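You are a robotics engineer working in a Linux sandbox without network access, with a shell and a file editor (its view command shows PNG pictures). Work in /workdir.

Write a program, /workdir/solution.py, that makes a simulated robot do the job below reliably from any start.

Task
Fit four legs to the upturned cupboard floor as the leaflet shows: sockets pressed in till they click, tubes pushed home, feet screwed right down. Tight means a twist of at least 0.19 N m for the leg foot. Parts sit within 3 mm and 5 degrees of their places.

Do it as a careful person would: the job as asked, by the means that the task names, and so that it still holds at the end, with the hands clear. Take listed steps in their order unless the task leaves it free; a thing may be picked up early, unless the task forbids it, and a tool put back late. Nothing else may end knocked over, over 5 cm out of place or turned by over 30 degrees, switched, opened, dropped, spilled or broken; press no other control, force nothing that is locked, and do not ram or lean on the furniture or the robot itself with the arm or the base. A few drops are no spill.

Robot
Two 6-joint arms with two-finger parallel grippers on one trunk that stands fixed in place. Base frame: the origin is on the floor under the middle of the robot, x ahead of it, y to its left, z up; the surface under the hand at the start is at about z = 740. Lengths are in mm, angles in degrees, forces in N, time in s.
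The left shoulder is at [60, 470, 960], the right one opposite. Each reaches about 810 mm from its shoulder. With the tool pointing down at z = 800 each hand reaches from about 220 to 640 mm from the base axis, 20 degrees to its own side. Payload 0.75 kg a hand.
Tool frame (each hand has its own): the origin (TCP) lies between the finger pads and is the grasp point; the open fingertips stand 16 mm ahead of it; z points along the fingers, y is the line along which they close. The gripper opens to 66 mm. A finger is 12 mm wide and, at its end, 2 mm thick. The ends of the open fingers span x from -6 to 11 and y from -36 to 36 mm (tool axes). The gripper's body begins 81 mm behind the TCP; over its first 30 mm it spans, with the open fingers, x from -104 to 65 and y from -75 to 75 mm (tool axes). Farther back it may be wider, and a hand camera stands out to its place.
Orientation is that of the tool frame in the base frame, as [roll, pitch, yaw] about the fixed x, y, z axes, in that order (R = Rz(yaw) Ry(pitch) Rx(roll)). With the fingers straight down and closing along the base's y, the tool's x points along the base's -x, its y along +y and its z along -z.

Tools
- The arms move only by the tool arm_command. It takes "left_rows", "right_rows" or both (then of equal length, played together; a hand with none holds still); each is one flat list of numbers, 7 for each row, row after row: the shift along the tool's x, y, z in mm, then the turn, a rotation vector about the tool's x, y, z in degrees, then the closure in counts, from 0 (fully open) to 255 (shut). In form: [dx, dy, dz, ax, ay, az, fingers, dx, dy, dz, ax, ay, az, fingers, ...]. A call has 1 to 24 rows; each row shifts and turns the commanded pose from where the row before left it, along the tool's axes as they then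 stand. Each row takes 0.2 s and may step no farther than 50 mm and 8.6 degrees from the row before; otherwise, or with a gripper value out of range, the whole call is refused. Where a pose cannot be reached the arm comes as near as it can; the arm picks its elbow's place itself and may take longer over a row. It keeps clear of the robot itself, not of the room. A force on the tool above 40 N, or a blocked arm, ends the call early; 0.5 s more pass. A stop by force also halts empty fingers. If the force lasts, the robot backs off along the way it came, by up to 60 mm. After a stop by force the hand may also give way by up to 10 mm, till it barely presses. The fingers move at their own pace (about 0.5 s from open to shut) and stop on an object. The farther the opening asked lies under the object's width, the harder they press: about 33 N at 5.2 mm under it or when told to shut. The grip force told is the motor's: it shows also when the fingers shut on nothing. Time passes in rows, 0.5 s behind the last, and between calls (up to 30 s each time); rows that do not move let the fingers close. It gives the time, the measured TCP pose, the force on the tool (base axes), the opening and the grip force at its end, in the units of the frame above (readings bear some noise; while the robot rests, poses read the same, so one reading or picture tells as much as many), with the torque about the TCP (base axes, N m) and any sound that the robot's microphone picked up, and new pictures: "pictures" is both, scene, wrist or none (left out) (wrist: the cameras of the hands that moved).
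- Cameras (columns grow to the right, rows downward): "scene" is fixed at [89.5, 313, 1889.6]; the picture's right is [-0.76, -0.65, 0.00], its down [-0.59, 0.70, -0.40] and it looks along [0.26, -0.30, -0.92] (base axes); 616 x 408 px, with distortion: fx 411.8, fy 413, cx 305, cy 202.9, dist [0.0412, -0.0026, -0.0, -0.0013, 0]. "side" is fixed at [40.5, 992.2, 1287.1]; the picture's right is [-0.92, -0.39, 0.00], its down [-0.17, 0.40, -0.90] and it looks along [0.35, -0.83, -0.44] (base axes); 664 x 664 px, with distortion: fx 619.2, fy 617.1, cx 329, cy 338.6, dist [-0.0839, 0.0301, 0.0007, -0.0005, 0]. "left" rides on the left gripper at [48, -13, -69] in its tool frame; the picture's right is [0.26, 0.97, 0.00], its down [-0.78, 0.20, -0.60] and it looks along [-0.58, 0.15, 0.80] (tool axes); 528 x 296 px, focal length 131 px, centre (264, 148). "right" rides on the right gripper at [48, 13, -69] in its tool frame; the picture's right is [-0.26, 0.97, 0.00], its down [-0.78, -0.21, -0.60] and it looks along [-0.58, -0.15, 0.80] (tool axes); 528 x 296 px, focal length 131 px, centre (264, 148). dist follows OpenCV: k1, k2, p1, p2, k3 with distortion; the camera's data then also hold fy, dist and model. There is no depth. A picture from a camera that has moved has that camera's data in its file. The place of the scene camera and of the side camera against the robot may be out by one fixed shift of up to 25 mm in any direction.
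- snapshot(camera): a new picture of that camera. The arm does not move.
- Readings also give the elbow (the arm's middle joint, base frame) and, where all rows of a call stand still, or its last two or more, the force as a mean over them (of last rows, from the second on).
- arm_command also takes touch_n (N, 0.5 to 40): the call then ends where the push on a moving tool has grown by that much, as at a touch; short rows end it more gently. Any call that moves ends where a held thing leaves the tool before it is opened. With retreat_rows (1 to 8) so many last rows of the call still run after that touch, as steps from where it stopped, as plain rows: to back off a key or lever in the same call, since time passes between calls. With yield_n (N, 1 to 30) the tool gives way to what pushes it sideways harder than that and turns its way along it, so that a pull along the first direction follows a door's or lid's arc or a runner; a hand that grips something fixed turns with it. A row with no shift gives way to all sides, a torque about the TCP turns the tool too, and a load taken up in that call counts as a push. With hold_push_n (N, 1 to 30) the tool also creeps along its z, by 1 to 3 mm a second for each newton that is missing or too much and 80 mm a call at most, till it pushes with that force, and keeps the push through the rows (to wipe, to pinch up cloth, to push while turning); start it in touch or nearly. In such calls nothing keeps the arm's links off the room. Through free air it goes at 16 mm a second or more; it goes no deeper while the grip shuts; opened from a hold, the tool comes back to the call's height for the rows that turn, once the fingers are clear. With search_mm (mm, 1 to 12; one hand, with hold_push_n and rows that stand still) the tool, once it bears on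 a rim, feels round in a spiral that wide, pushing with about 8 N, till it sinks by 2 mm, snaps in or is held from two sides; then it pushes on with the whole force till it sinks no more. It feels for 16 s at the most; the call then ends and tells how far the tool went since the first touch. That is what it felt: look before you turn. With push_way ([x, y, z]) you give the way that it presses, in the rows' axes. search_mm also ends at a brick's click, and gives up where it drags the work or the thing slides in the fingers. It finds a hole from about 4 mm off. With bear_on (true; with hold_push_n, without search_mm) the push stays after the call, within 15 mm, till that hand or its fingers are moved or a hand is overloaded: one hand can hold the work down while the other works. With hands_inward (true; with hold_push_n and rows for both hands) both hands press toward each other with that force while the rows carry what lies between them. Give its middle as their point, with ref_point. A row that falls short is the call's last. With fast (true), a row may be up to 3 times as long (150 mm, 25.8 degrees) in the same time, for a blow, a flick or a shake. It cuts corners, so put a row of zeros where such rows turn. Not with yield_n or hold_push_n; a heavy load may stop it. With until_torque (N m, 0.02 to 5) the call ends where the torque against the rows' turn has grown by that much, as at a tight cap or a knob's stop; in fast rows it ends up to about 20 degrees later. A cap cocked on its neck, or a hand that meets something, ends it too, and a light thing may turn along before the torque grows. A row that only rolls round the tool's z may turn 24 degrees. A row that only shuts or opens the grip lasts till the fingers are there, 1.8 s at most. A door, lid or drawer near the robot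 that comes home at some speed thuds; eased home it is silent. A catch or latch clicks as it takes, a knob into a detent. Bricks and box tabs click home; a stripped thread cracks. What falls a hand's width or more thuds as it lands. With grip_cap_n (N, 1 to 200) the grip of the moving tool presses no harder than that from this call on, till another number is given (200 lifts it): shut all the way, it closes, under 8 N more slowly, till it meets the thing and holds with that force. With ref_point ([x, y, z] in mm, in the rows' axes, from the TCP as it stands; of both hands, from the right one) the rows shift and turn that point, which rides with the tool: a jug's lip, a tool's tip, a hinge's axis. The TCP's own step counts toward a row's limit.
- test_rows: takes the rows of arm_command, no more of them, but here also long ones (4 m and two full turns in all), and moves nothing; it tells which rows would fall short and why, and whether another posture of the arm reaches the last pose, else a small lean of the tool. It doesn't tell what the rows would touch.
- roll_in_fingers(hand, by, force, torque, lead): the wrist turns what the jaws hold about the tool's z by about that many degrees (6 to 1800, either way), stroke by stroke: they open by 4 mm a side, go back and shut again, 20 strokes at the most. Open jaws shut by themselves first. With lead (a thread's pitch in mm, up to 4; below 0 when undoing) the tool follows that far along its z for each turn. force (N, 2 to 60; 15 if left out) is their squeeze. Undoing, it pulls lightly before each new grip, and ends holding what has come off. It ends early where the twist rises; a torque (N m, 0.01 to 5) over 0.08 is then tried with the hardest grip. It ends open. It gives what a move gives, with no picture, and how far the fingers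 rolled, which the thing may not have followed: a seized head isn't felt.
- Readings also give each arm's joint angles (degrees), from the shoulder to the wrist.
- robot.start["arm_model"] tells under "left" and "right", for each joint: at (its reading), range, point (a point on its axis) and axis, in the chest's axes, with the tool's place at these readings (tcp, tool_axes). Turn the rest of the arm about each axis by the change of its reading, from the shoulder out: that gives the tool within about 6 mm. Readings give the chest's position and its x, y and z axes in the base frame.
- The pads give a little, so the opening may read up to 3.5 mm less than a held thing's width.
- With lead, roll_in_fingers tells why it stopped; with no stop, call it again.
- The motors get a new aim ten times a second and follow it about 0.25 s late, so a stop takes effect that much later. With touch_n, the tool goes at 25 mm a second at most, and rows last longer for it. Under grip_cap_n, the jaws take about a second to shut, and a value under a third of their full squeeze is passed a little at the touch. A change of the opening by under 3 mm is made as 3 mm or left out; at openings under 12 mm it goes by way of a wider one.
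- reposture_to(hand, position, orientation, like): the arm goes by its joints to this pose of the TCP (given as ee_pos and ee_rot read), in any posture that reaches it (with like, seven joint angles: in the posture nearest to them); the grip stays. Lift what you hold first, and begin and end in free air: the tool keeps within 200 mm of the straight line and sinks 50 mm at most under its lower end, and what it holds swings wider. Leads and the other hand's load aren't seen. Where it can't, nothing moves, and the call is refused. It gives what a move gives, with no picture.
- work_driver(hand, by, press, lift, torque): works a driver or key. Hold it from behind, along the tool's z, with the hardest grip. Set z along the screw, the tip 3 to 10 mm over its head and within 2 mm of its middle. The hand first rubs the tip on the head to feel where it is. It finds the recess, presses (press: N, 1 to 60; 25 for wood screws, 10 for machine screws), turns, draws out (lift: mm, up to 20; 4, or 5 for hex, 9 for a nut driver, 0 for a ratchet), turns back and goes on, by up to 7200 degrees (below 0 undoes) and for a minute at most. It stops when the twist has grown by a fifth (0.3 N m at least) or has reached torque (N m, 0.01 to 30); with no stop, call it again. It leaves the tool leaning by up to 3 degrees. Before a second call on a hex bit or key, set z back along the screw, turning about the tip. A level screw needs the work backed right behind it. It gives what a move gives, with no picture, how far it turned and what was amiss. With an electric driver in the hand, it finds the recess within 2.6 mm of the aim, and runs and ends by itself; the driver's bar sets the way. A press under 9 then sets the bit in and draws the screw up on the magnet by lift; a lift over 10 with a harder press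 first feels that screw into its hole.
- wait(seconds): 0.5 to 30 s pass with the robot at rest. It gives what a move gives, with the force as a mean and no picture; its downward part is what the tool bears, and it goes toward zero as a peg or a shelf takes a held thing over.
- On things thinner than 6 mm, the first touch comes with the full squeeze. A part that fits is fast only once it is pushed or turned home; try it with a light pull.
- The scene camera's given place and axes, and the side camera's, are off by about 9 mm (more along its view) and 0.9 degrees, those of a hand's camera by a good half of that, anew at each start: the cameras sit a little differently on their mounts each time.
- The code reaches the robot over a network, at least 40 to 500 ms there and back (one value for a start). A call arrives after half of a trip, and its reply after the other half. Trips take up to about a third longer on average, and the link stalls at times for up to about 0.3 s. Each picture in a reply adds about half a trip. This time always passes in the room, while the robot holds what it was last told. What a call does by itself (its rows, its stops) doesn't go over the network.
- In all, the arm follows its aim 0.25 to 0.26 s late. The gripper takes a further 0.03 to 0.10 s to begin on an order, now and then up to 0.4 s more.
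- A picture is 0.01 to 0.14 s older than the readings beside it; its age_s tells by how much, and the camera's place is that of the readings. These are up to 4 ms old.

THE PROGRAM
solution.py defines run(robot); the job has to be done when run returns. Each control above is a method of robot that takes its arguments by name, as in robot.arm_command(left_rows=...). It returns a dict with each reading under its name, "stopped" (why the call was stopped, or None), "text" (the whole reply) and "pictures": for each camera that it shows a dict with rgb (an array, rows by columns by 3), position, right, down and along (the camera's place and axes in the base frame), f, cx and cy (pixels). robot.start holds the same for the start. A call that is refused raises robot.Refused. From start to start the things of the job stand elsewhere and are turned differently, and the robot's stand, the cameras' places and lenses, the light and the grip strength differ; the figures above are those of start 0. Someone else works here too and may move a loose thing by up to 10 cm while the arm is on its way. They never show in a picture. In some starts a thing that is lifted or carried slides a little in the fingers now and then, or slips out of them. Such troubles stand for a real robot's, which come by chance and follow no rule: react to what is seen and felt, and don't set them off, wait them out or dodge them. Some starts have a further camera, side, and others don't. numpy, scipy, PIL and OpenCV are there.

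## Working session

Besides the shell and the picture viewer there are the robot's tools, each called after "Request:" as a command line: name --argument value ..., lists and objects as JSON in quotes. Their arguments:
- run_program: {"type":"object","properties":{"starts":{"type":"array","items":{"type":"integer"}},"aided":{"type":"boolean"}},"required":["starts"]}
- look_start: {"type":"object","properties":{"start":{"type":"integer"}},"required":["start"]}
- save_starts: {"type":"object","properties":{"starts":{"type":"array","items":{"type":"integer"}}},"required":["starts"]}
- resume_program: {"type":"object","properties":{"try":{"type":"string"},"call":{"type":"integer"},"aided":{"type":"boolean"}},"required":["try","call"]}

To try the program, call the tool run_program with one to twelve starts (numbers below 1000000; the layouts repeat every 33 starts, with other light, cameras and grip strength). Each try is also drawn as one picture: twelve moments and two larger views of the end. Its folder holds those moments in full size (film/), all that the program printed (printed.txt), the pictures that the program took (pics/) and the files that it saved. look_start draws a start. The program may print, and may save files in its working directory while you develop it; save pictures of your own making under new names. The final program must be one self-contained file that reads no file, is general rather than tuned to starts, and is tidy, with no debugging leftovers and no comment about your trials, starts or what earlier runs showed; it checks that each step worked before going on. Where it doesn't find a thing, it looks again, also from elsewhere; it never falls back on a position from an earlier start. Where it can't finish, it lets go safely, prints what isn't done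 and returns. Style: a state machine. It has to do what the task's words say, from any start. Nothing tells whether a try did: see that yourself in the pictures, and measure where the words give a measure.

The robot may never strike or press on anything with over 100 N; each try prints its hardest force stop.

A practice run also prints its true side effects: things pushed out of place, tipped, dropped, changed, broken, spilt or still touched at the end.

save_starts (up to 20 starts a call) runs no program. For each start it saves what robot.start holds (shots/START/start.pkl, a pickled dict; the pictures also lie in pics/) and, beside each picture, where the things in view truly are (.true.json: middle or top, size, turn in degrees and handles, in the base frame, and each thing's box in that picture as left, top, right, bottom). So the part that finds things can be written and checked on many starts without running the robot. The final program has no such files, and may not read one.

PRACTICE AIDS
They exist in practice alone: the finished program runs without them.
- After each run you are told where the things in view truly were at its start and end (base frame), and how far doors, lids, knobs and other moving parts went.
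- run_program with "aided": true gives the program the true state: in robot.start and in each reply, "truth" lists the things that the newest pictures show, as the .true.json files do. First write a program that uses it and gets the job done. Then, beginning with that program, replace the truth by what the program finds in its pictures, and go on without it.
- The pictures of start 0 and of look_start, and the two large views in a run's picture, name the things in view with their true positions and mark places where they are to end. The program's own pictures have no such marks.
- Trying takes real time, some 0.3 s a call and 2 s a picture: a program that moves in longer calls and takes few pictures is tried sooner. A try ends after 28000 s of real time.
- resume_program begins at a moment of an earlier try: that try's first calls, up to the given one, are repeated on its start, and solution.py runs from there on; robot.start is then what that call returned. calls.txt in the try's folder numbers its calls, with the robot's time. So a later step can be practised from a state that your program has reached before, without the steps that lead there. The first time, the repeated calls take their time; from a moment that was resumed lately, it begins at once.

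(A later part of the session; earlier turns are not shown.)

```bash
cd /workdir && cat src/d_parts.py src/e_calibration.py src/f_survey.py
```

```text
# ---------------------------------------------------------------------------------------------
# The parts
# ---------------------------------------------------------------------------------------------

CIRCLE = np.array([heading(a) for a in np.arange(0, 360, 7.5)])


@dataclass(eq=False)
class Part:
    """A socket, tube or foot; its frame's z runs along its axis, upward when it is fitted."""
    kind: str
    frame: np.ndarray

    @property
    def centre(self):
        return self.frame[:3, 3]

    @property
    def axis(self):
        return self.frame[:3, 2]

    @property
    def tilt(self):
        return angle_between(self.axis, UP)

    def moved(self, motion):
        return Part(self.kind, motion @ self.frame)

    def solids(self, margin=0.0):
        """For each of its cylinders, points around both ends."""
        return [transform(self.frame, np.vstack([CIRCLE[::2] * (radius + margin) + UP * z
                                                 for z in (low - margin, high + margin)]))
                for radius, low, high in SHAPES[self.kind]]

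    def points(self):
        return np.vstack(self.solids())

    def distance(self, points):
        """How far points are from the part's surface; negative inside."""
        local = transform(inverse(self.frame), points)
        radius, low, high = SHAPES[self.kind].T
        sideways = np.hypot(local[..., 0], local[..., 1])[..., None] - radius
        lengthways = np.maximum(low - local[..., 2:], local[..., 2:] - high)
        outside = np.hypot(np.maximum(sideways, 0), np.maximum(lengthways, 0))
        return np.min(outside + np.minimum(np.maximum(sideways, lengthways), 0), axis=-1)

    def covers(self, view, pixels):
        """Whether the rays of these pixels meet the part."""
        origin = transform(inverse(self.frame), view.eye)
        rays = view.rays(pixels) @ self.frame[:3, :3]
        radius, low, high = SHAPES[self.kind].T
        flat = np.sum(rays[:, :2] ** 2, 1, keepdims=True) + 1e-12
        nearest = -(rays[:, :2] @ origin[:2])[:, None] / flat
        square = nearest ** 2 - (origin[:2] @ origin[:2] - radius ** 2) / flat
        half = np.sqrt(np.maximum(square, 0))
        ends = (np.stack([low, high])[:, None] - origin[2]) / (rays[:, 2:] + 1e-12)
        return np.any(np.maximum(nearest - half, ends.min(0)) < np.minimum(nearest + half, ends.max(0)), axis=1)

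    def edges(self, view, busy):
        """The part's outline against a lighter background."""
        eye = transform(inverse(self.frame), view.eye)
        away, towards = np.hypot(eye[0], eye[1]), np.degrees(np.arctan2(eye[1], eye[0]))
        points, tangents, middles = [], [], []
        for radius, low, high in SHAPES[self.kind]:
            count = len(points)
            for z in (low, high):
                points.append(CIRCLE * radius + UP * z)
                tangents.append(np.cross(UP, CIRCLE))
            if away > radius:
                heights = np.arange(low + 1.5, high, 3.0)[:, None] * UP
                for side in (-1, 1):
                    points.append(radius * heading(towards + side * np.degrees(np.arccos(radius / away))) + heights)
                    tangents.append(np.tile(UP, (len(heights), 1)))
            middles += [np.tile(UP * (low + high) / 2, (len(p), 1)) for p in points[count:]]
        points, middles = (transform(self.frame, np.vstack(p)) for p in (points, middles))
        edges = Edges.along(view, points, np.vstack(tangents) @ self.frame[:3, :3].T,
                            view.project(points) - view.project(middles), RED, busy)
        pixels = view.project(edges.points)
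        return edges.only(~self.covers(view, pixels + 0.4 * edges.normals)
                          & ~self.covers(view, pixels + 2.0 * edges.normals))


def standing(kind, x, y, z):
    return Part(kind, pose(None, (x, y, z)))


def resting(kind, tilt, direction, place):
    """A part that is tilted towards a direction and has its lowest point at the place's height."""
    part = Part(kind, pose(rot_z(direction) @ rot_y(tilt)))
    return Part(kind, shifted(part.frame, place - UP * part.points()[:, 2].min()))


def outline_of(things):
    return [solid for thing in things for solid in thing.solids()]


def align_part(views, part, others, spread, reaches, axes=np.eye(3), floor=-np.inf):
    """Fits a part's outline, leaving out what is sunk in a floor or has other dark things by it."""
    busy = {id(view): view.blocked | view.mask(others, grow=3) for view in views}

    def outline(view, frame):
        edges = Part(part.kind, frame).edges(view, busy[id(view)])
        return edges.only(edges.points[:, 2] > floor - 3)

    return align(views, outline, part.frame, part.centre, spread, reaches, axes)


# ---------------------------------------------------------------------------------------------
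# What is known of the table and the things on it
# ---------------------------------------------------------------------------------------------

@dataclass(eq=False)
class Box:
    """A block between two corners in a frame."""
    frame: np.ndarray
    low: np.ndarray
    high: np.ndarray

    def solids(self, margin=0.0):
        return [transform(self.frame, box_corners(np.subtract(self.low, margin), np.add(self.high, margin)))]

    def distance(self, points):
        local = transform(inverse(self.frame), points)
        beyond = np.maximum(self.low - local, local - self.high)
        return np.linalg.norm(np.maximum(beyond, 0), axis=-1) + np.minimum(beyond.max(-1), 0)

    def lies_under(self, points, margin=0.0):
        local = transform(inverse(self.frame), points)
        return np.maximum(self.low - local, local - self.high)[..., :2].max(-1) < margin


ROBOT_DECK = Box(pose(), (-250, -650, 700), (174, 650, 835))


def board_of(panel):
    return Box(panel, (*-BOARD_HALF, TABLE_Z - BOARD_Z), (*BOARD_HALF, 0.0))


def lip_of(panel):
    x, y = BOARD_HALF
    return Box(panel, (-x, -y - LIP_WIDTH, TABLE_Z - BOARD_Z), (x, -y, LIP_Z - BOARD_Z))


@dataclass
class World:
    """The panel's pose, the table's outline, the fixed things, and the loose and fitted parts."""
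    panel: np.ndarray
    table: np.ndarray
    racks: list = field(default_factory=list)
    leaflets: list = field(default_factory=list)
    loose: list = field(default_factory=list)
    legs: list = field(default_factory=lambda: [[] for _ in HOLES])
    tight: set = field(default_factory=set)

    def hole(self, index, z=BOARD_Z):
        return transform(self.panel, (*HOLES[index], z - BOARD_Z))

    def corner_way(self, index):
        """The direction from a hole to its corner of the panel."""
        return self.panel[:3, :3] @ unit((*np.sign(HOLES[index]), 0.0))

    def on_seat(self, part):
        """Whether a loose part stands in or on a seat."""
        return part.tilt < 15 and any(np.linalg.norm((part.centre - self.hole(k))[:2]) < 7 for k in range(len(HOLES)))

    def missing(self):
        """How many parts are not accounted for."""
        counts = collections.Counter(part.kind for part in self.parts())
        return sum(max(0, len(HOLES) - counts[kind]) for kind in KINDS)

    def tasks(self):
        """What is still to be done, as (kind, hole), in the order of the leaflet."""
        return [(kind, hole) for kind in KINDS for hole, leg in enumerate(self.legs)
                if kind not in leg or (kind == "foot" and hole not in self.tight)]

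    def fitted(self):
        return [standing(kind, *self.hole(index, FITTED_Z[kind]))
                for index, leg in enumerate(self.legs) for kind in leg]

    def blocks(self):
        return [board_of(self.panel), lip_of(self.panel), ROBOT_DECK] + self.racks + self.leaflets

    def parts(self, but=None):
        """All parts, but for the one that is at the place of the given part."""
        return self.fitted() + [part for part in self.loose if not (but and np.linalg.norm(part.centre - but.centre) < 15)]

    def inside_table(self, points):
        """How far points are inside the table's outline."""
        along = unit(np.roll(self.table, -1, 0) - self.table)
        inward = np.cross(UP, along)
        return np.min(np.asarray(points) @ inward.T - np.sum(inward * self.table, 1), axis=-1)

    def floor(self, point):
        """The height of the surface under a point."""
        if board_of(self.panel).lies_under(point):
            return BOARD_Z
        return RACK_Z if any(rack.lies_under(point) for rack in self.racks) else TABLE_Z


# ---------------------------------------------------------------------------------------------
# Calibration of an arm and its camera
# ---------------------------------------------------------------------------------------------

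class Calibration:
    """Joint offsets, the shoulder's shift and the camera's seat, which the readings do not tell."""

    SPREAD = np.array([1, 1, 1, 3, 3, 3, 5, 5, 3, 0.6, 0.6, 0.6, 6, 6, 6], float)

    def __init__(self, shoulder, mount, values=None):
        self.given_shoulder, self.given_mount = shoulder, mount
        self.values = np.zeros(15) if values is None else values
        self.offsets = self.values[:6]
        self.shoulder = shoulder + self.values[6:9]
        self.mount = pose(from_rotvec(self.values[9:12]) @ mount[:3, :3], mount[:3, 3] + self.values[12:])

    def tool(self, q):
        return forward(self.shoulder, q + self.offsets)

    def joints(self, tool):
        return backward(self.shoulder, tool) - self.offsets

    def camera(self, q):
        return self.tool(q) @ self.mount

    def varied(self, values):
        return Calibration(self.given_shoulder, self.given_mount, values)


def fit_calibration(calibration, sightings, panel, panel_spread):
    """The calibration and panel pose that explain sightings (joints, camera pose, Fit) of the panel."""
    play = np.diag([0.15, 0.15, 0.15, 0.6, 0.6, 0.6]) ** 2
    weights = [np.linalg.cholesky(np.linalg.inv(np.linalg.inv(fit.information + 1e-3 * np.eye(6)) + play)).T
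               for _, _, fit in sightings]
    spread = np.r_[Calibration.SPREAD, panel_spread]

    def unpack(x):
        return calibration.varied(x[:15]), panel @ flat_pose(x[15], x[16], 0.0, x[17])

    def mismatches(x):
        model, frame = unpack(x)
        rows = []
        for (q, camera, fit), weight in zip(sightings, weights):
            motion = camera @ inverse(model.camera(q)) @ frame @ inverse(fit.frame)
            pivot = np.array([*camera[:2, 3], BOARD_Z])
            turn = np.degrees(cv2.Rodrigues(motion[:3, :3])[0].ravel())
            rows.append(weight @ np.r_[turn, transform(motion, pivot) - pivot])
        return np.array(rows)

    x, trust = np.r_[calibration.values, 0, 0, 0], np.ones(len(sightings))
    for _ in range(5):
        x = least_squares(lambda v: np.r_[(mismatches(v) * trust[:, None]).ravel(), v / spread], x, max_nfev=3).x
        sizes = np.linalg.norm(mismatches(x), axis=1)
        trust = 1 / np.sqrt(1 + (sizes / 3) ** 4)
    return (*unpack(x), int(np.sum(sizes < 5)))


def calibrate(calibration, shots, panel, panel_spread):
    """Calibrates an arm from shots (joints, picture) of the panel; also tells how many agree."""
    agreeing = 0
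    for rough in (True, False, False):
        sightings = []
        for q, picture in shots:
            view = View(picture, calibration.camera(q))
            view.block_hand(calibration.tool(q), FULL_OPENING, 5.0 if rough else 1.5)
            fit = align_panel(view, panel, 40) if rough else align_panel(view, panel, 0, tight=0.2)
            if fit.found > 50 and fit.share > 0.5:
                sightings.append((q, view.camera, fit))
        if len(sightings) < 4:
            return calibration, panel, 0
        calibration, panel, agreeing = fit_calibration(calibration, sightings, panel, panel_spread)
    return calibration, panel, agreeing


# ---------------------------------------------------------------------------------------------
# Mapping the table
# ---------------------------------------------------------------------------------------------

RACK_HALF = np.array([165.0, 27.0])
TABLE_TRIM = 10.0
LEAFLET_HALF_WIDTH, LEAFLET_LENGTH, LEAFLET_LEAN = 210.0, 328.0, 36.0


def find_panel(view):
    """The panel's Fit in a fixed camera's picture; the camera's own error is still in it."""
    rough = search_panel(view, flat_pose(450, 0, BOARD_Z, 0), 300, 30)
    return align([view], lambda v, frame: panel_edges(v, frame, v.blocked), rough, rough[:3, 3],
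                 (1, 1, 5, 20, 20, 15), (4, 3, 2, 2))


def levelled(frame):
    return flat_pose(frame[0, 3], frame[1, 3], BOARD_Z, yaw_of(frame))


def coolness(view, panel):
    """How much bluer than the table top around the panel each pixel is."""
    warmth = view.log[..., 0] - view.log[..., 2]
    grid = level_grid(shifted(panel, UP * (TABLE_Z - BOARD_Z)), (-130, 130), (-560, 560), 10.0)
    beside = np.abs(transform(inverse(panel), grid)[..., 1]) > 350
    return np.nanmedian(view.from_above(warmth, grid)[beside]) - warmth


def find_table(view, panel):
    """The corners of the table top: from the panel outwards, where its colour first changes."""
    def extent(frame):
        grid = level_grid(frame, (0, 900), (-250, 250), 4.0)
        colours = np.ma.masked_invalid(np.stack([view.from_above(view.log[..., k], grid) for k in range(3)], -1))
        profile = np.ma.median(colours, axis=1).filled(-9.0)
        steps = np.abs(profile[3:] - profile[:-3]).max(1)
        first = np.argmax(np.r_[steps, 1.0] > 0.15)
        return 4.0 * (first + np.argmax(np.r_[steps, 1.0][first:first + 4]) + 1.5)

    top = shifted(panel, UP * (TABLE_Z - BOARD_Z))
    left, right = (side * (380 + extent(top @ flat_pose(90, side * 380, 0, side * 90))) for side in (1, -1))
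    front = -110 - max(extent(top @ flat_pose(-110, y, 0, 180)) for y in (right + 180, 0, left - 180))
    back = 250 + max(extent(top @ flat_pose(250, y, 0, 0)) for y in (right + 180, left - 180))
    return transform(top, [(front, right, 0), (back, right, 0), (back, left, 0), (front, left, 0)])


def find_racks(view, world):
    """The two wooden strips that hold parts."""
    def template(x, y):
        def within(margin):
            return (np.abs(x) < RACK_HALF[0] + margin) & (np.abs(y) < RACK_HALF[1] + margin)
        return [1.0 * within(0) - 1.0 * (within(15) & ~within(0))]

    grid = level_grid(shifted(world.panel, UP * (RACK_Z - BOARD_Z)), (-300, 400), (-600, 600), 3.0)
    wood = np.clip((view.from_above(coolness(view, world.panel), grid) + 0.15) / -0.1, -1, 1)
    red = view.from_above(view.log[..., 0], grid)
    wood[(red < np.nanpercentile(red, 70) - 0.6) | (world.inside_table(grid) < 5)] = 0
    racks = []
    for _ in range(2):
        for block in [board_of(world.panel), lip_of(world.panel)] + racks:
            wood[block.lies_under(grid, 8)] = -1
        score, middle, angle = best_match([wood], grid, template, (-4, -2, 0, 2, 4))
        if score > 6000:
            frame = pose(world.panel[:3, :3] @ rot_z(angle), middle)
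            racks.append(Box(frame, (*-RACK_HALF, TABLE_Z - RACK_Z), (*RACK_HALF, 0.0)))
    return racks


def find_leaflets(view, world):
    """The leaflet, a white sheet that leans back on its stand; a list of one or none."""
    white = np.clip((coolness(view, world.panel) - 0.05) / 0.04, -1, 1)
    across, up = np.meshgrid(np.arange(-232.5, 233, 15), np.arange(-22.5, 200, 15))
    depth = np.minimum(LEAFLET_HALF_WIDTH - np.abs(across), up)
    sheet, inside = np.stack([np.zeros_like(up), across, up], -1)[depth < 25], depth[depth < 25] > 0
    weights = np.where(inside, 1 / inside.sum(), -1 / (~inside).sum())
    feet = level_grid(shifted(world.panel, UP * (TABLE_Z - BOARD_Z)), (140, 400), (-400, 400), 10.0).reshape(-1, 3)
    best = (0.4, None)
    for yaw in np.arange(-24, 25, 3) + yaw_of(world.panel):
        rotation = rot_z(yaw) @ rot_y(LEAFLET_LEAN)
        scores = view.sample(white, view.project(feet[:, None] + sheet @ rotation.T), 0.0) @ weights
        if scores.max() > best[0]:
            best = (scores.max(), pose(rotation, feet[np.argmax(scores)]))
    if best[1] is None:
        return []
    return [Box(best[1], (0.0, -LEAFLET_HALF_WIDTH, 0.0), (10.0, LEAFLET_HALF_WIDTH, LEAFLET_LENGTH))]


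def map_table(view, panel):
    world = World(panel, find_table(view, panel))
    world.racks = find_racks(view, world)
    world.leaflets = find_leaflets(view, world)
    return world


# ---------------------------------------------------------------------------------------------
# Finding loose parts
# ---------------------------------------------------------------------------------------------

# The ways in which a part can rest: kind, tilt, number of directions tried, and how readily it is believed.
RESTING = [("socket", 0, 1, 1.0), ("socket", 30, 8, 0.96), ("socket", 111, 8, 0.88), ("socket", 180, 1, 0.9),
           ("tube", 0, 1, 1.0), ("tube", 90, 24, 0.9), ("tube", 180, 1, 0.9),
           ("foot", 0, 1, 1.0), ("foot", 78, 8, 0.9), ("foot", 180, 1, 0.9)]
NEARBY = level_grid(pose(), (-45, 46), (-45, 46), 1.5).reshape(-1, 3)


def darkness(view, plain):
    """How much darker each pixel is than the smooth brightness of the plain surfaces."""
    y, x = (np.indices(view.size) - view.centre[::-1, None, None]) / view.size[1]
    basis = np.stack([np.ones_like(x), x, y, x * x + y * y, (x * x + y * y) ** 2], -1)
    terms, red = basis[plain][::7], view.log[..., 0][plain][::7]
    bright = red >= np.percentile(red, 35)
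    for _ in range(5):
        weights = np.linalg.solve(terms[bright].T @ terms[bright] + np.diag([0, 1, 1, 0.03, 0.03]),
                                  terms[bright].T @ red[bright])
        bright = red - terms @ weights > -0.15
    return basis @ weights - view.log[..., 0]


def visible(view, part):
    """The share of a part that is in the picture and not behind the hand."""
    return np.mean(view.sample(view.blocked, view.project(part.points()), 1.0) == 0)


class Sight:
    """How much each pixel of a view speaks for (+) or against (-) a loose part; 0 where it cannot tell."""

    def __init__(self, view, world):
        self.view, self.world = view, world
        board, lip = board_of(world.panel), lip_of(world.panel)
        wood = view.mask(outline_of([board] + world.racks)) > 0
        top = (view.mask([world.table] + board.solids()) > 0) & (view.mask(outline_of(world.leaflets)) == 0)
        self.telling = (view.blocked | view.mask(outline_of([lip] + world.fitted()), grow=2)) == 0
        self.dark, self.evidence = np.zeros(view.size), np.zeros(view.size, np.float32)
        bare = top & self.telling & ~wood
        if bare.sum() < 300:
            self.telling[:] = False
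            return
        self.dark = darkness(view, top & self.telling)
        warmth = view.log[..., 0] - view.log[..., 2]
        cool = np.median(warmth[bare & (self.dark <= np.median(self.dark[bare]) + 0.1)]) - warmth
        evidence = np.clip((self.dark + 2 * np.clip(cool, -0.4, 0.2) - np.where(wood, 0.2, 0.4)) / 0.2, -1.5, 1)
        self.evidence[self.telling] = np.where(top, evidence, np.minimum(evidence, 0.2) / 2)[self.telling]

    def sharpness(self, points):
        """Pixels per mm at these points; 0 where they are not seen."""
        seen = self.view.sample(self.telling.astype(np.uint8), self.view.project(points), 0.0)
        return seen * self.view.focal[0] / np.linalg.norm(points - self.view.eye, axis=-1)

    def silhouette(self, part):
        floor = self.world.floor(part.centre)
        return self.view.mask([np.maximum(solid, (-np.inf, -np.inf, floor)) for solid in part.solids()])

    def pixel_area(self, point):
        local = self.view.local((*point[:2], LIP_Z))
        return max(local[2], 1.0) ** 3 / np.linalg.norm(local) / self.view.focal[0] ** 2

    def score(self, part, seed):
        """The area (mm^2) that the part explains, less if it has the wrong look."""
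        return cv2.sumElems(self.evidence * self.silhouette(part))[0] * self.pixel_area(seed) * self.likeness(part)

    def likeness(self, part):
        """A weight that is lower where grey looks black, or a flat end hollow, or the other way round."""
        facing = part.axis @ unit(self.view.eye - part.centre)
        end = UP * SHAPES[part.kind][-1, 2] * np.sign(facing) * (1.0 if abs(facing) > 0.6 else 0.3)
        disc = np.vstack([CIRCLE[::3] * radius for radius in (3, 6, 9, 12)])
        shades = self.view.from_above(self.dark, transform(part.frame, disc + end))
        if not np.isfinite(shades).all():
            return 0.9
        light, middle, deep = np.percentile(shades, (10, 50, 95))
        if part.kind == "tube":
            return np.interp(middle, (0.65, 1.0), (1.0, 0.7))
        weight = np.interp(middle, (0.5, 0.8), (0.7, 1.0))
        if abs(facing) < 0.6:
            return weight * 0.95
        hollow = np.interp(deep - light, (0.08, 0.2), (0.0, 1.0))
        opening_seen = (facing > 0) == (part.kind == "socket")
        return weight * (0.85 + 0.15 * (hollow if opening_seen else 1 - hollow))

    def gains(self, part, offsets):
        """The evidence that the part would cover if it were shifted by each of the offsets."""
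        mask = self.silhouette(part)
        x, y, width, height = cv2.boundingRect(mask)
        if not width:
            return 0.0
        shifts = np.clip(self.view.project(part.centre + offsets) - self.view.project(part.centre), -60, 60)
        pad = int(np.abs(shifts).max()) + 2
        window = np.pad(self.evidence, pad)[y:y + height + 2 * pad, x:x + width + 2 * pad]
        match = cv2.matchTemplate(window, mask[y:y + height, x:x + width].astype(np.float32), cv2.TM_CCORR)
        return self.view.sample(match, shifts + pad) * self.pixel_area(part.centre)

    def erase(self, part):
        np.minimum(self.evidence, 0, out=self.evidence, where=self.view.mask(part.solids(), grow=1) > 0)


def guesses_at(world, seed):
    """Parts in all resting poses at the seed, each with the belief that it gets."""
    floor = world.floor(seed)
    for kind, tilt, count, belief in RESTING:
        sunk = floor == RACK_Z and tilt == 0 and kind != "foot"
        for direction in np.arange(count) * 360 / count:
            yield resting(kind, tilt, direction, np.array([*seed[:2], TABLE_Z if sunk else floor])), belief
    for part in world.loose:
        if np.linalg.norm((part.centre - seed)[:2]) < 45:
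            yield part, 1.0


def explain(sights, world, seed):
    """The part that best explains the patch at the seed, and the area that it explains."""
    def slide(part, distance):
        offsets = NEARBY[np.linalg.norm(NEARBY, axis=1) <= distance]
        gains = sum(sight.gains(part, offsets) for sight in sights) - np.linalg.norm(offsets, axis=1)
        return Part(part.kind, shifted(part.frame, offsets[np.argmax(gains)]))

    def score(part):
        return np.mean([sight.score(part, seed) for sight in sights])

    guesses = [(slide(part, 45 if part.kind == "tube" else 20), belief) for part, belief in guesses_at(world, seed)]
    guesses.sort(key=lambda guess: -guess[1] * score(guess[0]))
    results = []
    for part, belief in guesses[:6]:
        tilt = 8.0 if 10 < part.tilt < 170 else 2.0
        fit = align_part([sight.view for sight in sights], slide(part, 10), outline_of([lip_of(world.panel)]),
                         (tilt, tilt, tilt, 5, 5, 2), (5, 4, 3, 2), floor=world.floor(part.centre))
        part = Part(part.kind, fit.frame)
        results.append((part, belief * (0.7 + 0.3 * fit.share) * score(part)))
    return max(results, key=lambda result: result[1])


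def find_parts(views, world, middle, radius):
    """Explains the dark patches within a radius by loose parts, the plainest patch first."""
    sights = [Sight(view, world) for view in views]
    grid = level_grid(pose(None, (*middle[:2], LIP_Z - 5)), (-radius, radius), (-radius, radius), 4.0)
    untried = (np.linalg.norm((grid - middle)[..., :2], axis=-1) < radius) & (world.inside_table(grid) > -25)
    points = grid[untried]
    pixels, weights = [s.view.project(points) for s in sights], np.array([s.sharpness(points) ** 2 for s in sights])
    found, level, inside = [], np.zeros(untried.shape), untried.copy()
    while len(found) < 16:
        layers = [sight.view.sample(sight.evidence, at, 0.0) for sight, at in zip(sights, pixels)]
        level[inside] = np.clip(np.sum(weights * layers, 0) / (weights.sum(0) + 1e-3), -0.3, 1)
        strength = np.where(untried, cv2.GaussianBlur(level, (0, 0), 2.2), 0)
        if strength.max() < 0.35:
            break
        seed = grid[np.unravel_index(np.argmax(strength), strength.shape)]
        untried &= np.linalg.norm(grid - seed, axis=-1) > 15
        around = seed + np.vstack([CIRCLE[::4] * 35, CIRCLE[::4] * 20 + UP * 60])
        sharpness = [np.mean(values) * np.mean(values > 0) ** 3 for values in (s.sharpness(around) for s in sights)]
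        part, area = explain([sights[k] for k in np.argsort(sharpness)[-3:] if sharpness[k] >= 0.5 * max(sharpness)], world, seed)
        if area > 600 and all(other.distance(part.centre) > 8 for other in found):
            found.append(part)
            for sight in sights:
                sight.erase(part)
    return found


def update_parts(views, world, middle, radius):
    """Replaces what is known of the loose parts within a radius by what the views show plainly."""
    def seen(part):
        return max(visible(view, part) for view in views)

    found = [part for part in find_parts(views, world, middle, radius + 25) if seen(part) > 0.7]
    world.loose = found + [part for part in world.loose
                           if (np.linalg.norm((part.centre - middle)[:2]) > radius or seen(part) < 0.8)
                           and all(other.distance(part.centre) > 8 for other in found)]
```

```bash
cd /workdir && cat src/h_planning.py; cat rv.py
```

```text
# ---------------------------------------------------------------------------------------------
# Planning routes, grasps and places
# ---------------------------------------------------------------------------------------------

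HAND_BLOCKS = [((-40, -76, -110), (30, 76, -64)), ((30, -38, -100), (66, 38, -64)), ((-122, -35, -145), (-40, 35, -85))]
LONGEST_SPAN = 598.0

# Where along its axis a part is gripped from above and, when it is upside down, from below.
GRIP_AT = {"socket": (17.5, -5.0), "tube": (45.0, -47.0), "foot": (15.5, -8.0)}
PITCHES = (0, 15, -15, 30, -30, 38, 45, -45, 50, 55, -55, 125, -125, 135, -135, 150, -150)
LYING = {"socket": 111, "tube": 90, "foot": 78}
SPINS = np.arange(0, 360, 15)

# A push that passes the panel's centre of weight turns it by its length times the miss over this area.
CENTRE_OF_WEIGHT, TURNING_AREA = np.array([0.0, -18.0, 0.0]), 45000.0
PUSH_OPENING, PUSH_DEPTH = 3.0, 10.0


@functools.lru_cache(maxsize=None)
def hand_shape(opening):
    """Points on the hand in the tool's frame, each with the distance that it has to keep."""
    points = []
    for side in (-1, 1):
        tip, root = finger_corners(opening, side).reshape(2, 4, 3)
        for share in (0, 0.08, 0.18, 0.3, 0.45, 0.6, 0.8, 1):
            ring = tip + (root - tip) * share
            points += [(*point, 6 * share) for point in [*ring, *(ring[:2] + ring[2:]) / 2]]
    for low, high in HAND_BLOCKS:
        axes = [np.linspace(a, b, int((b - a) / 24) + 2) for a, b in zip(low, high)]
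        points += [(*point, 8) for point in itertools.product(*axes)]
    points += [(0, 0, -z, 58) for z in (140, 170, 200, 230)]
    return np.array(points)


def grip_width(kind, height):
    return 2 * max(radius for radius, low, high in SHAPES[kind] if low <= height <= high)


def reach(arm, tool):
    """The joint angles for a tool pose, or None if the arm does not reach it with ease."""
    if np.linalg.norm(tool[:3, 3] - tool[:3, 2] * WRIST_TO_TCP - arm.calibration.shoulder) > LONGEST_SPAN:
        return None
    q = arm.calibration.joints(tool)
    easy = -60 < q[1] < 68.5 and q[2] < 160 and abs(q[3]) < 100 and 14 < q[4] < 120 and abs(q[5]) < 168
    return q if easy else None


def strain(q):
    """A cost for postures with a stretched elbow, a straight wrist or a far rolled hand."""
    return max(0, 50 - q[2]) / 6 + max(0, 35 - q[4]) / 6 + abs(q[3]) / 30 + abs(q[5]) / 60


def within_reach(arm, tool):
    """The joint angles for the tool pose, drawn towards the shoulder as far as needed."""
    inward = unit((arm.shoulder - tool[:3, 3]) * (1, 1, 0))
    for distance in range(0, 300, 10):
        q = reach(arm, shifted(tool, inward * distance))
        if q is not None:
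            return q
    return arm.calibration.joints(tool)


def upright_if_nearly(part):
    return standing(part.kind, *part.centre) if part.tilt < 8 else part


def backed_off(tool, distance):
    return shifted(tool, -distance * tool[:3, 2])


def bearing(arm, point):
    return np.degrees(np.arctan2(*(point - arm.shoulder)[1::-1]))


def distance_from(arm, point):
    return np.linalg.norm((point - arm.shoulder)[..., :2], axis=-1)


@dataclass
class Grasp:
    """A tool pose at a part, with the width to be gripped and the opening for the approach."""
    arm: Arm
    part: Part
    tool: np.ndarray
    pitch: float
    width: float
    opening: float
    cost: float

    @property
    def held(self):
        return self.part.moved(inverse(self.tool))


@dataclass
class Push:
    """A tool pose at the panel's edge, the way to push it, and the slope of the fingers' side there."""
    arm: Arm
    tool: np.ndarray
    way: np.ndarray
    slope: float
    cost: float

    @property
    def start(self):
        return shifted(self.tool, -9 * unit(self.way))

    @property
    def end(self):
        return shifted(self.tool, self.way)


def against_edge(rotation, edge, ahead):
    """The pose in which the fingers reach below a point of an edge and touch it, and their side's slope."""
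    tips, roots = np.concatenate([finger_corners(PUSH_OPENING, side).reshape(2, 4, 3) for side in (-1, 1)], 1) @ rotation.T
    sides = unit(roots - tips)
    touching = tips + sides * ((tips[:, 2].min() + PUSH_DEPTH - tips[:, 2]) / sides[:, 2])[:, None]
    first = np.argmax(touching @ ahead)
    return pose(rotation, edge - touching[first]), np.degrees(np.arctan2(sides[first] @ ahead, sides[first, 2]))


class Planner:
    """Finds postures and routes that keep the hand and its load clear of everything known."""

    def __init__(self, world):
        self.world = world

    def room(self, tools, opening, held=None, but=None):
        """For each tool pose, how far the hand and its load are from touching something."""
        shape = hand_shape(int(round(opening)))
        if held:
            body = np.vstack([np.linspace(*np.split(solid[::2], 2), 5).reshape(-1, 3) for solid in held.solids()])
            shape = np.vstack([shape, np.c_[body, np.full(len(body), 2.0)]])
        tools = np.array(tools)
        points = shape[:, :3] @ tools[:, :3, :3].transpose(0, 2, 1) + tools[:, None, :3, 3]
        gaps = np.minimum(points[..., 2] - TABLE_Z, 90.0)
        for thing in self.world.blocks() + self.world.parts(but):
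            corners = np.vstack(thing.solids())
            near = np.all((points > corners.min(0) - 90) & (points < corners.max(0) + 90), axis=-1)
            gaps[near] = np.minimum(gaps[near], thing.distance(points[near]))
        return np.min(gaps - shape[:, 3], axis=1)

    def route(self, arm, goal):
        """Postures that lead to the goal: straight, or by way of places as little higher as needed."""
        def room_along(postures):
            tools = []
            for a, b in zip(postures, postures[1:]):
                tools += map(arm.calibration.tool, np.linspace(a, b, 2 + int(np.abs(b - a) @ (8, 8, 6, 3, 3, 2) / 22)))
            return self.room(tools, arm.opening, arm.held).min()

        ends = [arm.tool, arm.calibration.tool(goal)]
        needed = min(16.0, self.room(ends, arm.opening, arm.held).min() - 1.0)
        best = (room_along([arm.q, goal]), [goal])
        for lift, inward in itertools.product((0, 30, 60, 100, 140, 180, 230), (0, 90)):
            if best[0] >= needed:
                break
            height = max(end[2, 3] for end in ends) + lift
            above = [shifted(end, UP * (height - end[2, 3])) for end in ends]
            ways = [within_reach(arm, tool) for tool in above]
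            if inward:
                middle = arm.calibration.tool(np.mean(ways, 0))
                ways.insert(1, within_reach(arm, shifted(middle, -inward * heading(bearing(arm, middle[:3, 3])))))
            if all(reach(arm, arm.calibration.tool(q)) is not None for q in ways):
                best = max(best, (room_along([arm.q, *ways, goal]), [*ways, goal]), key=lambda option: option[0])
        if best[0] < min(needed, 0.0) - 4.0:
            raise Trouble(f"no free way for the {arm.side} hand")
        return best[1]

    def easiest(self, arm, options, opening, held=None, but=None, extras=None):
        """Of some options, each a list of tool poses, the index and cost of the best; None if none will do."""
        postures = [[reach(arm, tool) for tool in tools] for tools in options]
        possible = [k for k, qs in enumerate(postures) if all(q is not None for q in qs)]
        if not possible:
            return None
        rooms = self.room([tool for k in possible for tool in options[k]], opening, held, but)
        rooms = rooms.reshape(len(possible), -1).min(1)
        costs = [(max(map(strain, postures[k])) + max(0, 10 - room) / 2 + (extras[k] if extras else 0), k)
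                 for k, room in zip(possible, rooms) if room > 0.5]
        return min(costs)[::-1] if costs else None

    def grasp(self, arm, part, pitch):
        """The best grasp in which the tool is pitched so much against the part's axis, or None."""
        height = GRIP_AT[part.kind][abs(pitch) > 90]
        width = grip_width(part.kind, height)
        tools = [part.frame @ pose(tool_down(spin, pitch), UP * height) for spin in SPINS]
        tools = [tool for tool in tools if angle_between(tool[:3, 2], -UP) < 64]
        options = [[tool, backed_off(tool, 25), backed_off(tool, 55), shifted(tool, UP * 35)] for tool in tools]
        for opening in sorted({min(FULL_OPENING, width + extra) for extra in (20, 12)}, reverse=True):
            best = self.easiest(arm, options, opening, but=part)
            if best:
                tool = tools[best[0]]
                cost = best[1] + min(abs(pitch), 180 - abs(pitch)) / 12 + angle_between(tool[:3, 2], -UP) / 20
                return Grasp(arm, part, tool, pitch, width, opening, cost)
        return None

    def placing(self, arm, held, target, opening, but=None, hover=30.0, outlook=None):
        """The best tool pose in which the held part is the target, with the camera towards the outlook, or None."""
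        tools = [target.frame @ pose(rot_z(spin)) @ inverse(held.frame) for spin in SPINS]
        tools = [tool for tool in tools if angle_between(tool[:3, 2], -UP) < 64]
        options = [[tool, shifted(tool, UP * hover), backed_off(tool, hover)] for tool in tools]
        extras = [0 if outlook is None else max(0, angle_between(tool[:3, 0], outlook) - 40) / 15 for tool in tools]
        best = self.easiest(arm, options, opening, but=but, extras=extras)
        return tools[best[0]] if best else None

    def pushing(self, arm, goal):
        """The best push with the shut fingers on an edge that moves the panel towards the goal, or None."""
        panel = self.world.panel
        wanted = transform(inverse(panel), goal[:3, 3])
        axis = int(abs(wanted[1]) > abs(wanted[0]))
        ahead = np.eye(3)[axis] * np.sign(wanted[axis])
        across, distance = np.cross(UP, ahead), abs(wanted[axis])
        slant = np.clip(wanted @ across / distance, -0.25, 0.25)
        block = footprint(panel)
        depth = abs((block.low if wanted[axis] > 0 else block.high)[axis] - CENTRE_OF_WEIGHT[axis])
        steer = np.clip(np.radians(yaw_of(panel) - yaw_of(goal)) * TURNING_AREA / distance, -60, 60)
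        way, outward = panel[:3, :3] @ (ahead + across * slant), -panel[:3, :3] @ ahead
        for miss in range(0, 141, 20):
            pushes = []
            for aside, lean, roll in itertools.product({miss, -miss}, range(0, 43, 6), (0, 25, -25, 60, -60, 100, -100, 150, -150)):
                edge = transform(panel, CENTRE_OF_WEIGHT - ahead * depth + across * (steer + aside - slant * depth))
                edge[2] = LIP_Z if ahead[1] > 0 else BOARD_Z
                for azimuth in (bearing(arm, edge), np.degrees(np.arctan2(outward[1], outward[0]))):
                    tool, slope = against_edge(tool_down(azimuth, lean) @ rot_z(roll), edge, -outward)
                    length = min(distance, np.radians(4) * TURNING_AREA / max(miss, 1))
                    push = Push(arm, tool, way * length, slope, miss / 8 + lean / 15)
                    if reach(arm, push.end) is not None:
                        pushes.append(push)
            best = self.easiest(arm, [[push.start, shifted(push.start, UP * 35)] for push in pushes], PUSH_OPENING,
                                extras=[push.cost for push in pushes])
            if best:
                return replace(pushes[best[0]], cost=best[1])
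        return None

    def free_spots(self, part, on_panel, keep_clear):
        """Level places with room for a part to stand, and how much room each has; a foot may stand on a rack."""
        world = self.world
        spots = level_grid(pose(), (200, 700), (-700, 700), 20.0).reshape(-1, 3)
        on_board = board_of(world.panel).lies_under(spots, -25) & on_panel
        spots[:, 2] = np.where(on_board, BOARD_Z, TABLE_Z)
        room = np.where(on_board, np.inf, board_of(world.panel).distance(spots + UP * 10))
        for rack in world.racks:
            room = np.minimum(room, rack.distance(spots + UP * 10))
        for rack in world.racks if part.kind == "foot" else ():
            spots = np.vstack([spots, transform(rack.frame, [(x, 0, 0) for x in range(-120, 121, 20)])])
        room = np.minimum(np.r_[room, np.full(len(spots) - len(room), 40.0)], world.inside_table(spots) - 15.0)
        for thing in [lip_of(world.panel), ROBOT_DECK, *world.leaflets, *world.parts(but=part), *keep_clear]:
            room = np.minimum(room, thing.distance(spots + UP * 10))
        for index in range(len(HOLES)):
            room = np.minimum(room, np.linalg.norm(spots - world.hole(index), axis=1))
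        return spots[room > 38], room[room > 38]

    def grasps(self, part, arms, pitches=PITCHES):
        return [grasp for arm in arms for pitch in pitches if (grasp := self.grasp(arm, part, pitch))]

    def places_for(self, grasp, spots, rooms, taker, lean, tilt):
        """Some spots, each with its cost, that both the grasping arm and a taker with a lean can reach."""
        own_lean = abs(abs(grasp.pitch) - tilt)
        spans = [distance_from(arm, spots) - WRIST_TO_TCP * np.sin(np.radians(angle))
                 for arm, angle in ((grasp.arm, own_lean), (taker, lean))]
        far, near = np.max(spans, 0), np.min(spans, 0)
        costs = (grasp.cost + np.linalg.norm(spots - grasp.part.centre, axis=1) / 150 + np.maximum(0, 90 - rooms) / 12
                 + np.maximum(0, far - 520) / 15 + np.maximum(0, 330 - near) / 20)
        chosen = []
        for k in np.argsort(costs):
            if far[k] < 574 and own_lean < 60 and all(np.linalg.norm(spots[k] - spot) > 25 for _, spot in chosen):
                chosen.append((costs[k], spots[k]))
            if len(chosen) == 8:
                break
        return chosen

    def staging(self, grasps, takers, lean=0, tilt=0, on_panel=True, keep_clear=()):
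        """One of the grasps, and a place to set its part down where a taker gets it with so much lean."""
        if not grasps:
            return None
        part = grasps[0].part
        spots, rooms = self.free_spots(part, on_panel, keep_clear)
        options = [(cost, grasp, taker, spot) for grasp in grasps for taker in takers
                   for cost, spot in self.places_for(grasp, spots, rooms, taker, lean, tilt)]
        for _, grasp, taker, spot in sorted(options, key=lambda option: option[0]):
            for turn in (180, 135, -135, 90, -90, 0) if tilt else (0,):
                target = resting(part.kind, tilt, bearing(grasp.arm, spot) + turn, spot)
                if (self.placing(grasp.arm, grasp.held, target, grasp.opening, but=part) is not None
                        and self.without(part).grasps(target, [taker], (45, -45, 55, -55) if tilt else (lean,))):
                    return grasp, target
        return None

    def bringing(self, parts, workers, arms):
        """A grasp and a place that bring one of the parts nearer to being fitted by a worker."""
        options = [self.grasps(part, arms) for part in parts]
        for grasps in options:
            if plan := self.staging(grasps, workers):
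                return plan
        for grasps in options:
            reachers = {grasp.arm for grasp in grasps}
            leans = () if reachers & set(workers) else (30, 45)
            for lean in leans:
                if plan := self.staging(grasps, workers, lean):
                    return plan
            if all(grasp.pitch for grasp in grasps) and (plan := self.staging(grasps, arms)):
                return plan
        for part, grasps in zip(parts, options):
            if part.tilt > 100 and (plan := self.staging(grasps, arms, tilt=LYING[part.kind])):
                return plan
        for part in parts:
            around = [Box(pose(None, part.centre), (-100, -100, -100), (100, 100, 100))]
            for other in sorted(self.without(part).world.loose, key=lambda p: np.linalg.norm(p.centre - part.centre)):
                if around[0].lies_under(other.centre, 25) and (plan := self.clearing(other, arms, keep_clear=around)):
                    return plan
        return None

    def clearing(self, part, arms, **where):
        """A grasp and a place that take a part out of the way."""
        grasps = self.grasps(upright_if_nearly(part), arms)
        return self.staging(grasps, arms, **where) or self.staging(grasps, arms, tilt=LYING[part.kind], **where)

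    def without(self, part):
        others = self.world.parts(but=part)
        return Planner(replace(self.world, loose=[other for other in self.world.loose if other in others]))


# How far from a shoulder each kind of part is fitted, and how far its hole may overhang the table.
WORK_RADIUS = {"socket": 580.0, "tube": 572.0, "foot": 566.0}
OVERHANG = {"socket": 8.0, "tube": 18.0, "foot": 8.0}


def workable(world, panel, hole, kind, arm, margin=0.0):
    """Whether an arm can fit a part of this kind at a hole, with the panel in this pose."""
    place = transform(panel, (*HOLES[hole], 0.0))
    return (220 < distance_from(arm, place) < WORK_RADIUS[kind] - margin
            and world.inside_table(place) + TABLE_TRIM > margin - OVERHANG[kind])


def footprint(panel):
    """The block that the panel with its lip takes up on the table."""
    return Box(panel, lip_of(panel).low, board_of(panel).high)


def merit(world, panel, tasks, arms):
    """Counts the tasks that can be done on a panel in this pose: the next kind foremost, handovers least."""
    total = 0
    for kind in KINDS:
        able = np.array([[workable(world, panel, hole, kind, arm, 6.0) for arm in arms] for k, hole in tasks if k == kind])
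        if len(able):
            near = [sum(part.kind == kind and distance_from(arm, part.centre) < 730 for part in world.loose) for arm in arms]
            doable = able.any(1).sum()
            total += (110 if kind == tasks[0][0] else 10) * doable + min(doable, np.minimum(able.sum(0), near).sum())
    return total


def best_panel_pose(world, home, tasks, arms):
    """The place between the racks at which the panel serves the tasks (kind, hole) best."""
    deck = [(ROBOT_DECK.high[0] + 28, y, TABLE_Z) for y in range(-300, 301, 50)]
    rim = np.vstack([deck] + [np.linspace(*rack.solids()[0][[k, k + 4]], 12) for rack in world.racks for k in (0, 2)])
    options = []
    for x, y in itertools.product(np.arange(-175, 60, 5), np.arange(-35, 36, 5)):
        panel = home @ pose(None, (x, y, 0))
        if world.inside_table(panel[:3, 3]) > 12 and footprint(panel).distance(rim).min() > 10:
            way = np.abs(panel[:3, 3] - world.panel[:3, 3])
            options.append((merit(world, panel, tasks, arms) - 0.02 * way[0] - 0.04 * (way[1] + abs(y)), x, y))
    _, x, y = max(options, default=(0, 0, 0))
    return home @ pose(None, (x, y, 0))
"""Offline access to the looks of a dev run."""
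from t1 import *
import lib, json, glob, io, sys
from PIL import Image
def job_from(data):
    class U(pickle.Unpickler):
        def persistent_load(s, i): return None if i == 'robot' else getattr(lib, i)
        def find_class(s, m, n): return getattr(lib, n) if hasattr(lib, n) and not m.startswith(('numpy','collections','builtins')) else super().find_class(m, n)
    return U(io.BytesIO(data)).load()
class Run:
    def __init__(s, name):
        s.dir = glob.glob('/workdir/runs/%s' % name)[0]; d = pickle.load(open(s.dir + '/dev.pkl', 'rb')); s.states, s.looks = d['states'], d['looks']
        files = sorted([f for f in glob.glob(s.dir + '/pics/*.png') if f.endswith(('left.png', 'right.png'))], key=lambda f: int(f.split('/')[-1].split('_')[0]))
        for l, f in zip(s.looks[::-1], files[::-1]): l['file'] = f
        s.last = job_from(s.states[-1][2])
    def job(s, call): return job_from([d for c, n, d in s.states if c <= call][-1])
    def look(s, call):
        l = min(s.looks, key=lambda l: abs(l['call'] - call)); job = s.job(l['call'] - 1)
        arm = [a for a in job.arms if a.side == l['side']][0]
        p = json.load(open(l['file'][:-3] + 'json')); p['rgb'] = np.array(Image.open(l['file']).convert('RGB'))
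        arm.q, arm.opening = l['q'], l['opening']; arm.held = l['held'] and Part(*l['held'])
        if 'cal' in l: arm.calibration = arm.calibration.varied(l['cal'])
        w = job.world; w.panel = l['panel']; w.loose = [Part(*x) for x in l['loose']]; w.legs = l['legs']
        v = View(p, arm.calibration.camera(arm.q)); v.block_hand(arm.tool, arm.opening, 1.5); v.info = l
        return job, arm, v
def outline(im, v, things, col, sc):
    for t in things:
        m = v.mask(t.solids()); c, _ = cv2.findContours(cv2.resize(m, None, fx=sc, fy=sc, interpolation=0), cv2.RETR_EXTERNAL, cv2.CHAIN_APPROX_NONE); cv2.drawContours(im, c, -1, col, 1)
    return im
def show(run, calls, sc=1.5, cols=2, marks=True):
    ims = []
    for c in calls:
        job, arm, v = run.look(c); w = job.world
        busy = v.blocked | v.mask(outline_of(w.parts() + ([arm.load] if arm.held else [])), grow=3)
        im = draw(v, panel_edges(v, w.panel, busy) if marks else None, sc)
        if marks: outline(im, v, w.parts(), (0, 255, 255), sc); outline(im, v, [arm.load] if arm.held else [], (255, 0, 255), sc)
        cv2.putText(im, '%d %s' % (v.info['call'], v.info['tag']), (5, 20), 0, .6, (0, 0, 255), 2); ims.append(im)
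    cv2.imwrite('/workdir/v/a.png', mont(ims, cols))
if __name__ == '__main__':
    show(Run(sys.argv[1] + '*' if '_' not in sys.argv[1] else sys.argv[1].replace('_', '_start')), [int(a) for a in sys.argv[2:]])
```

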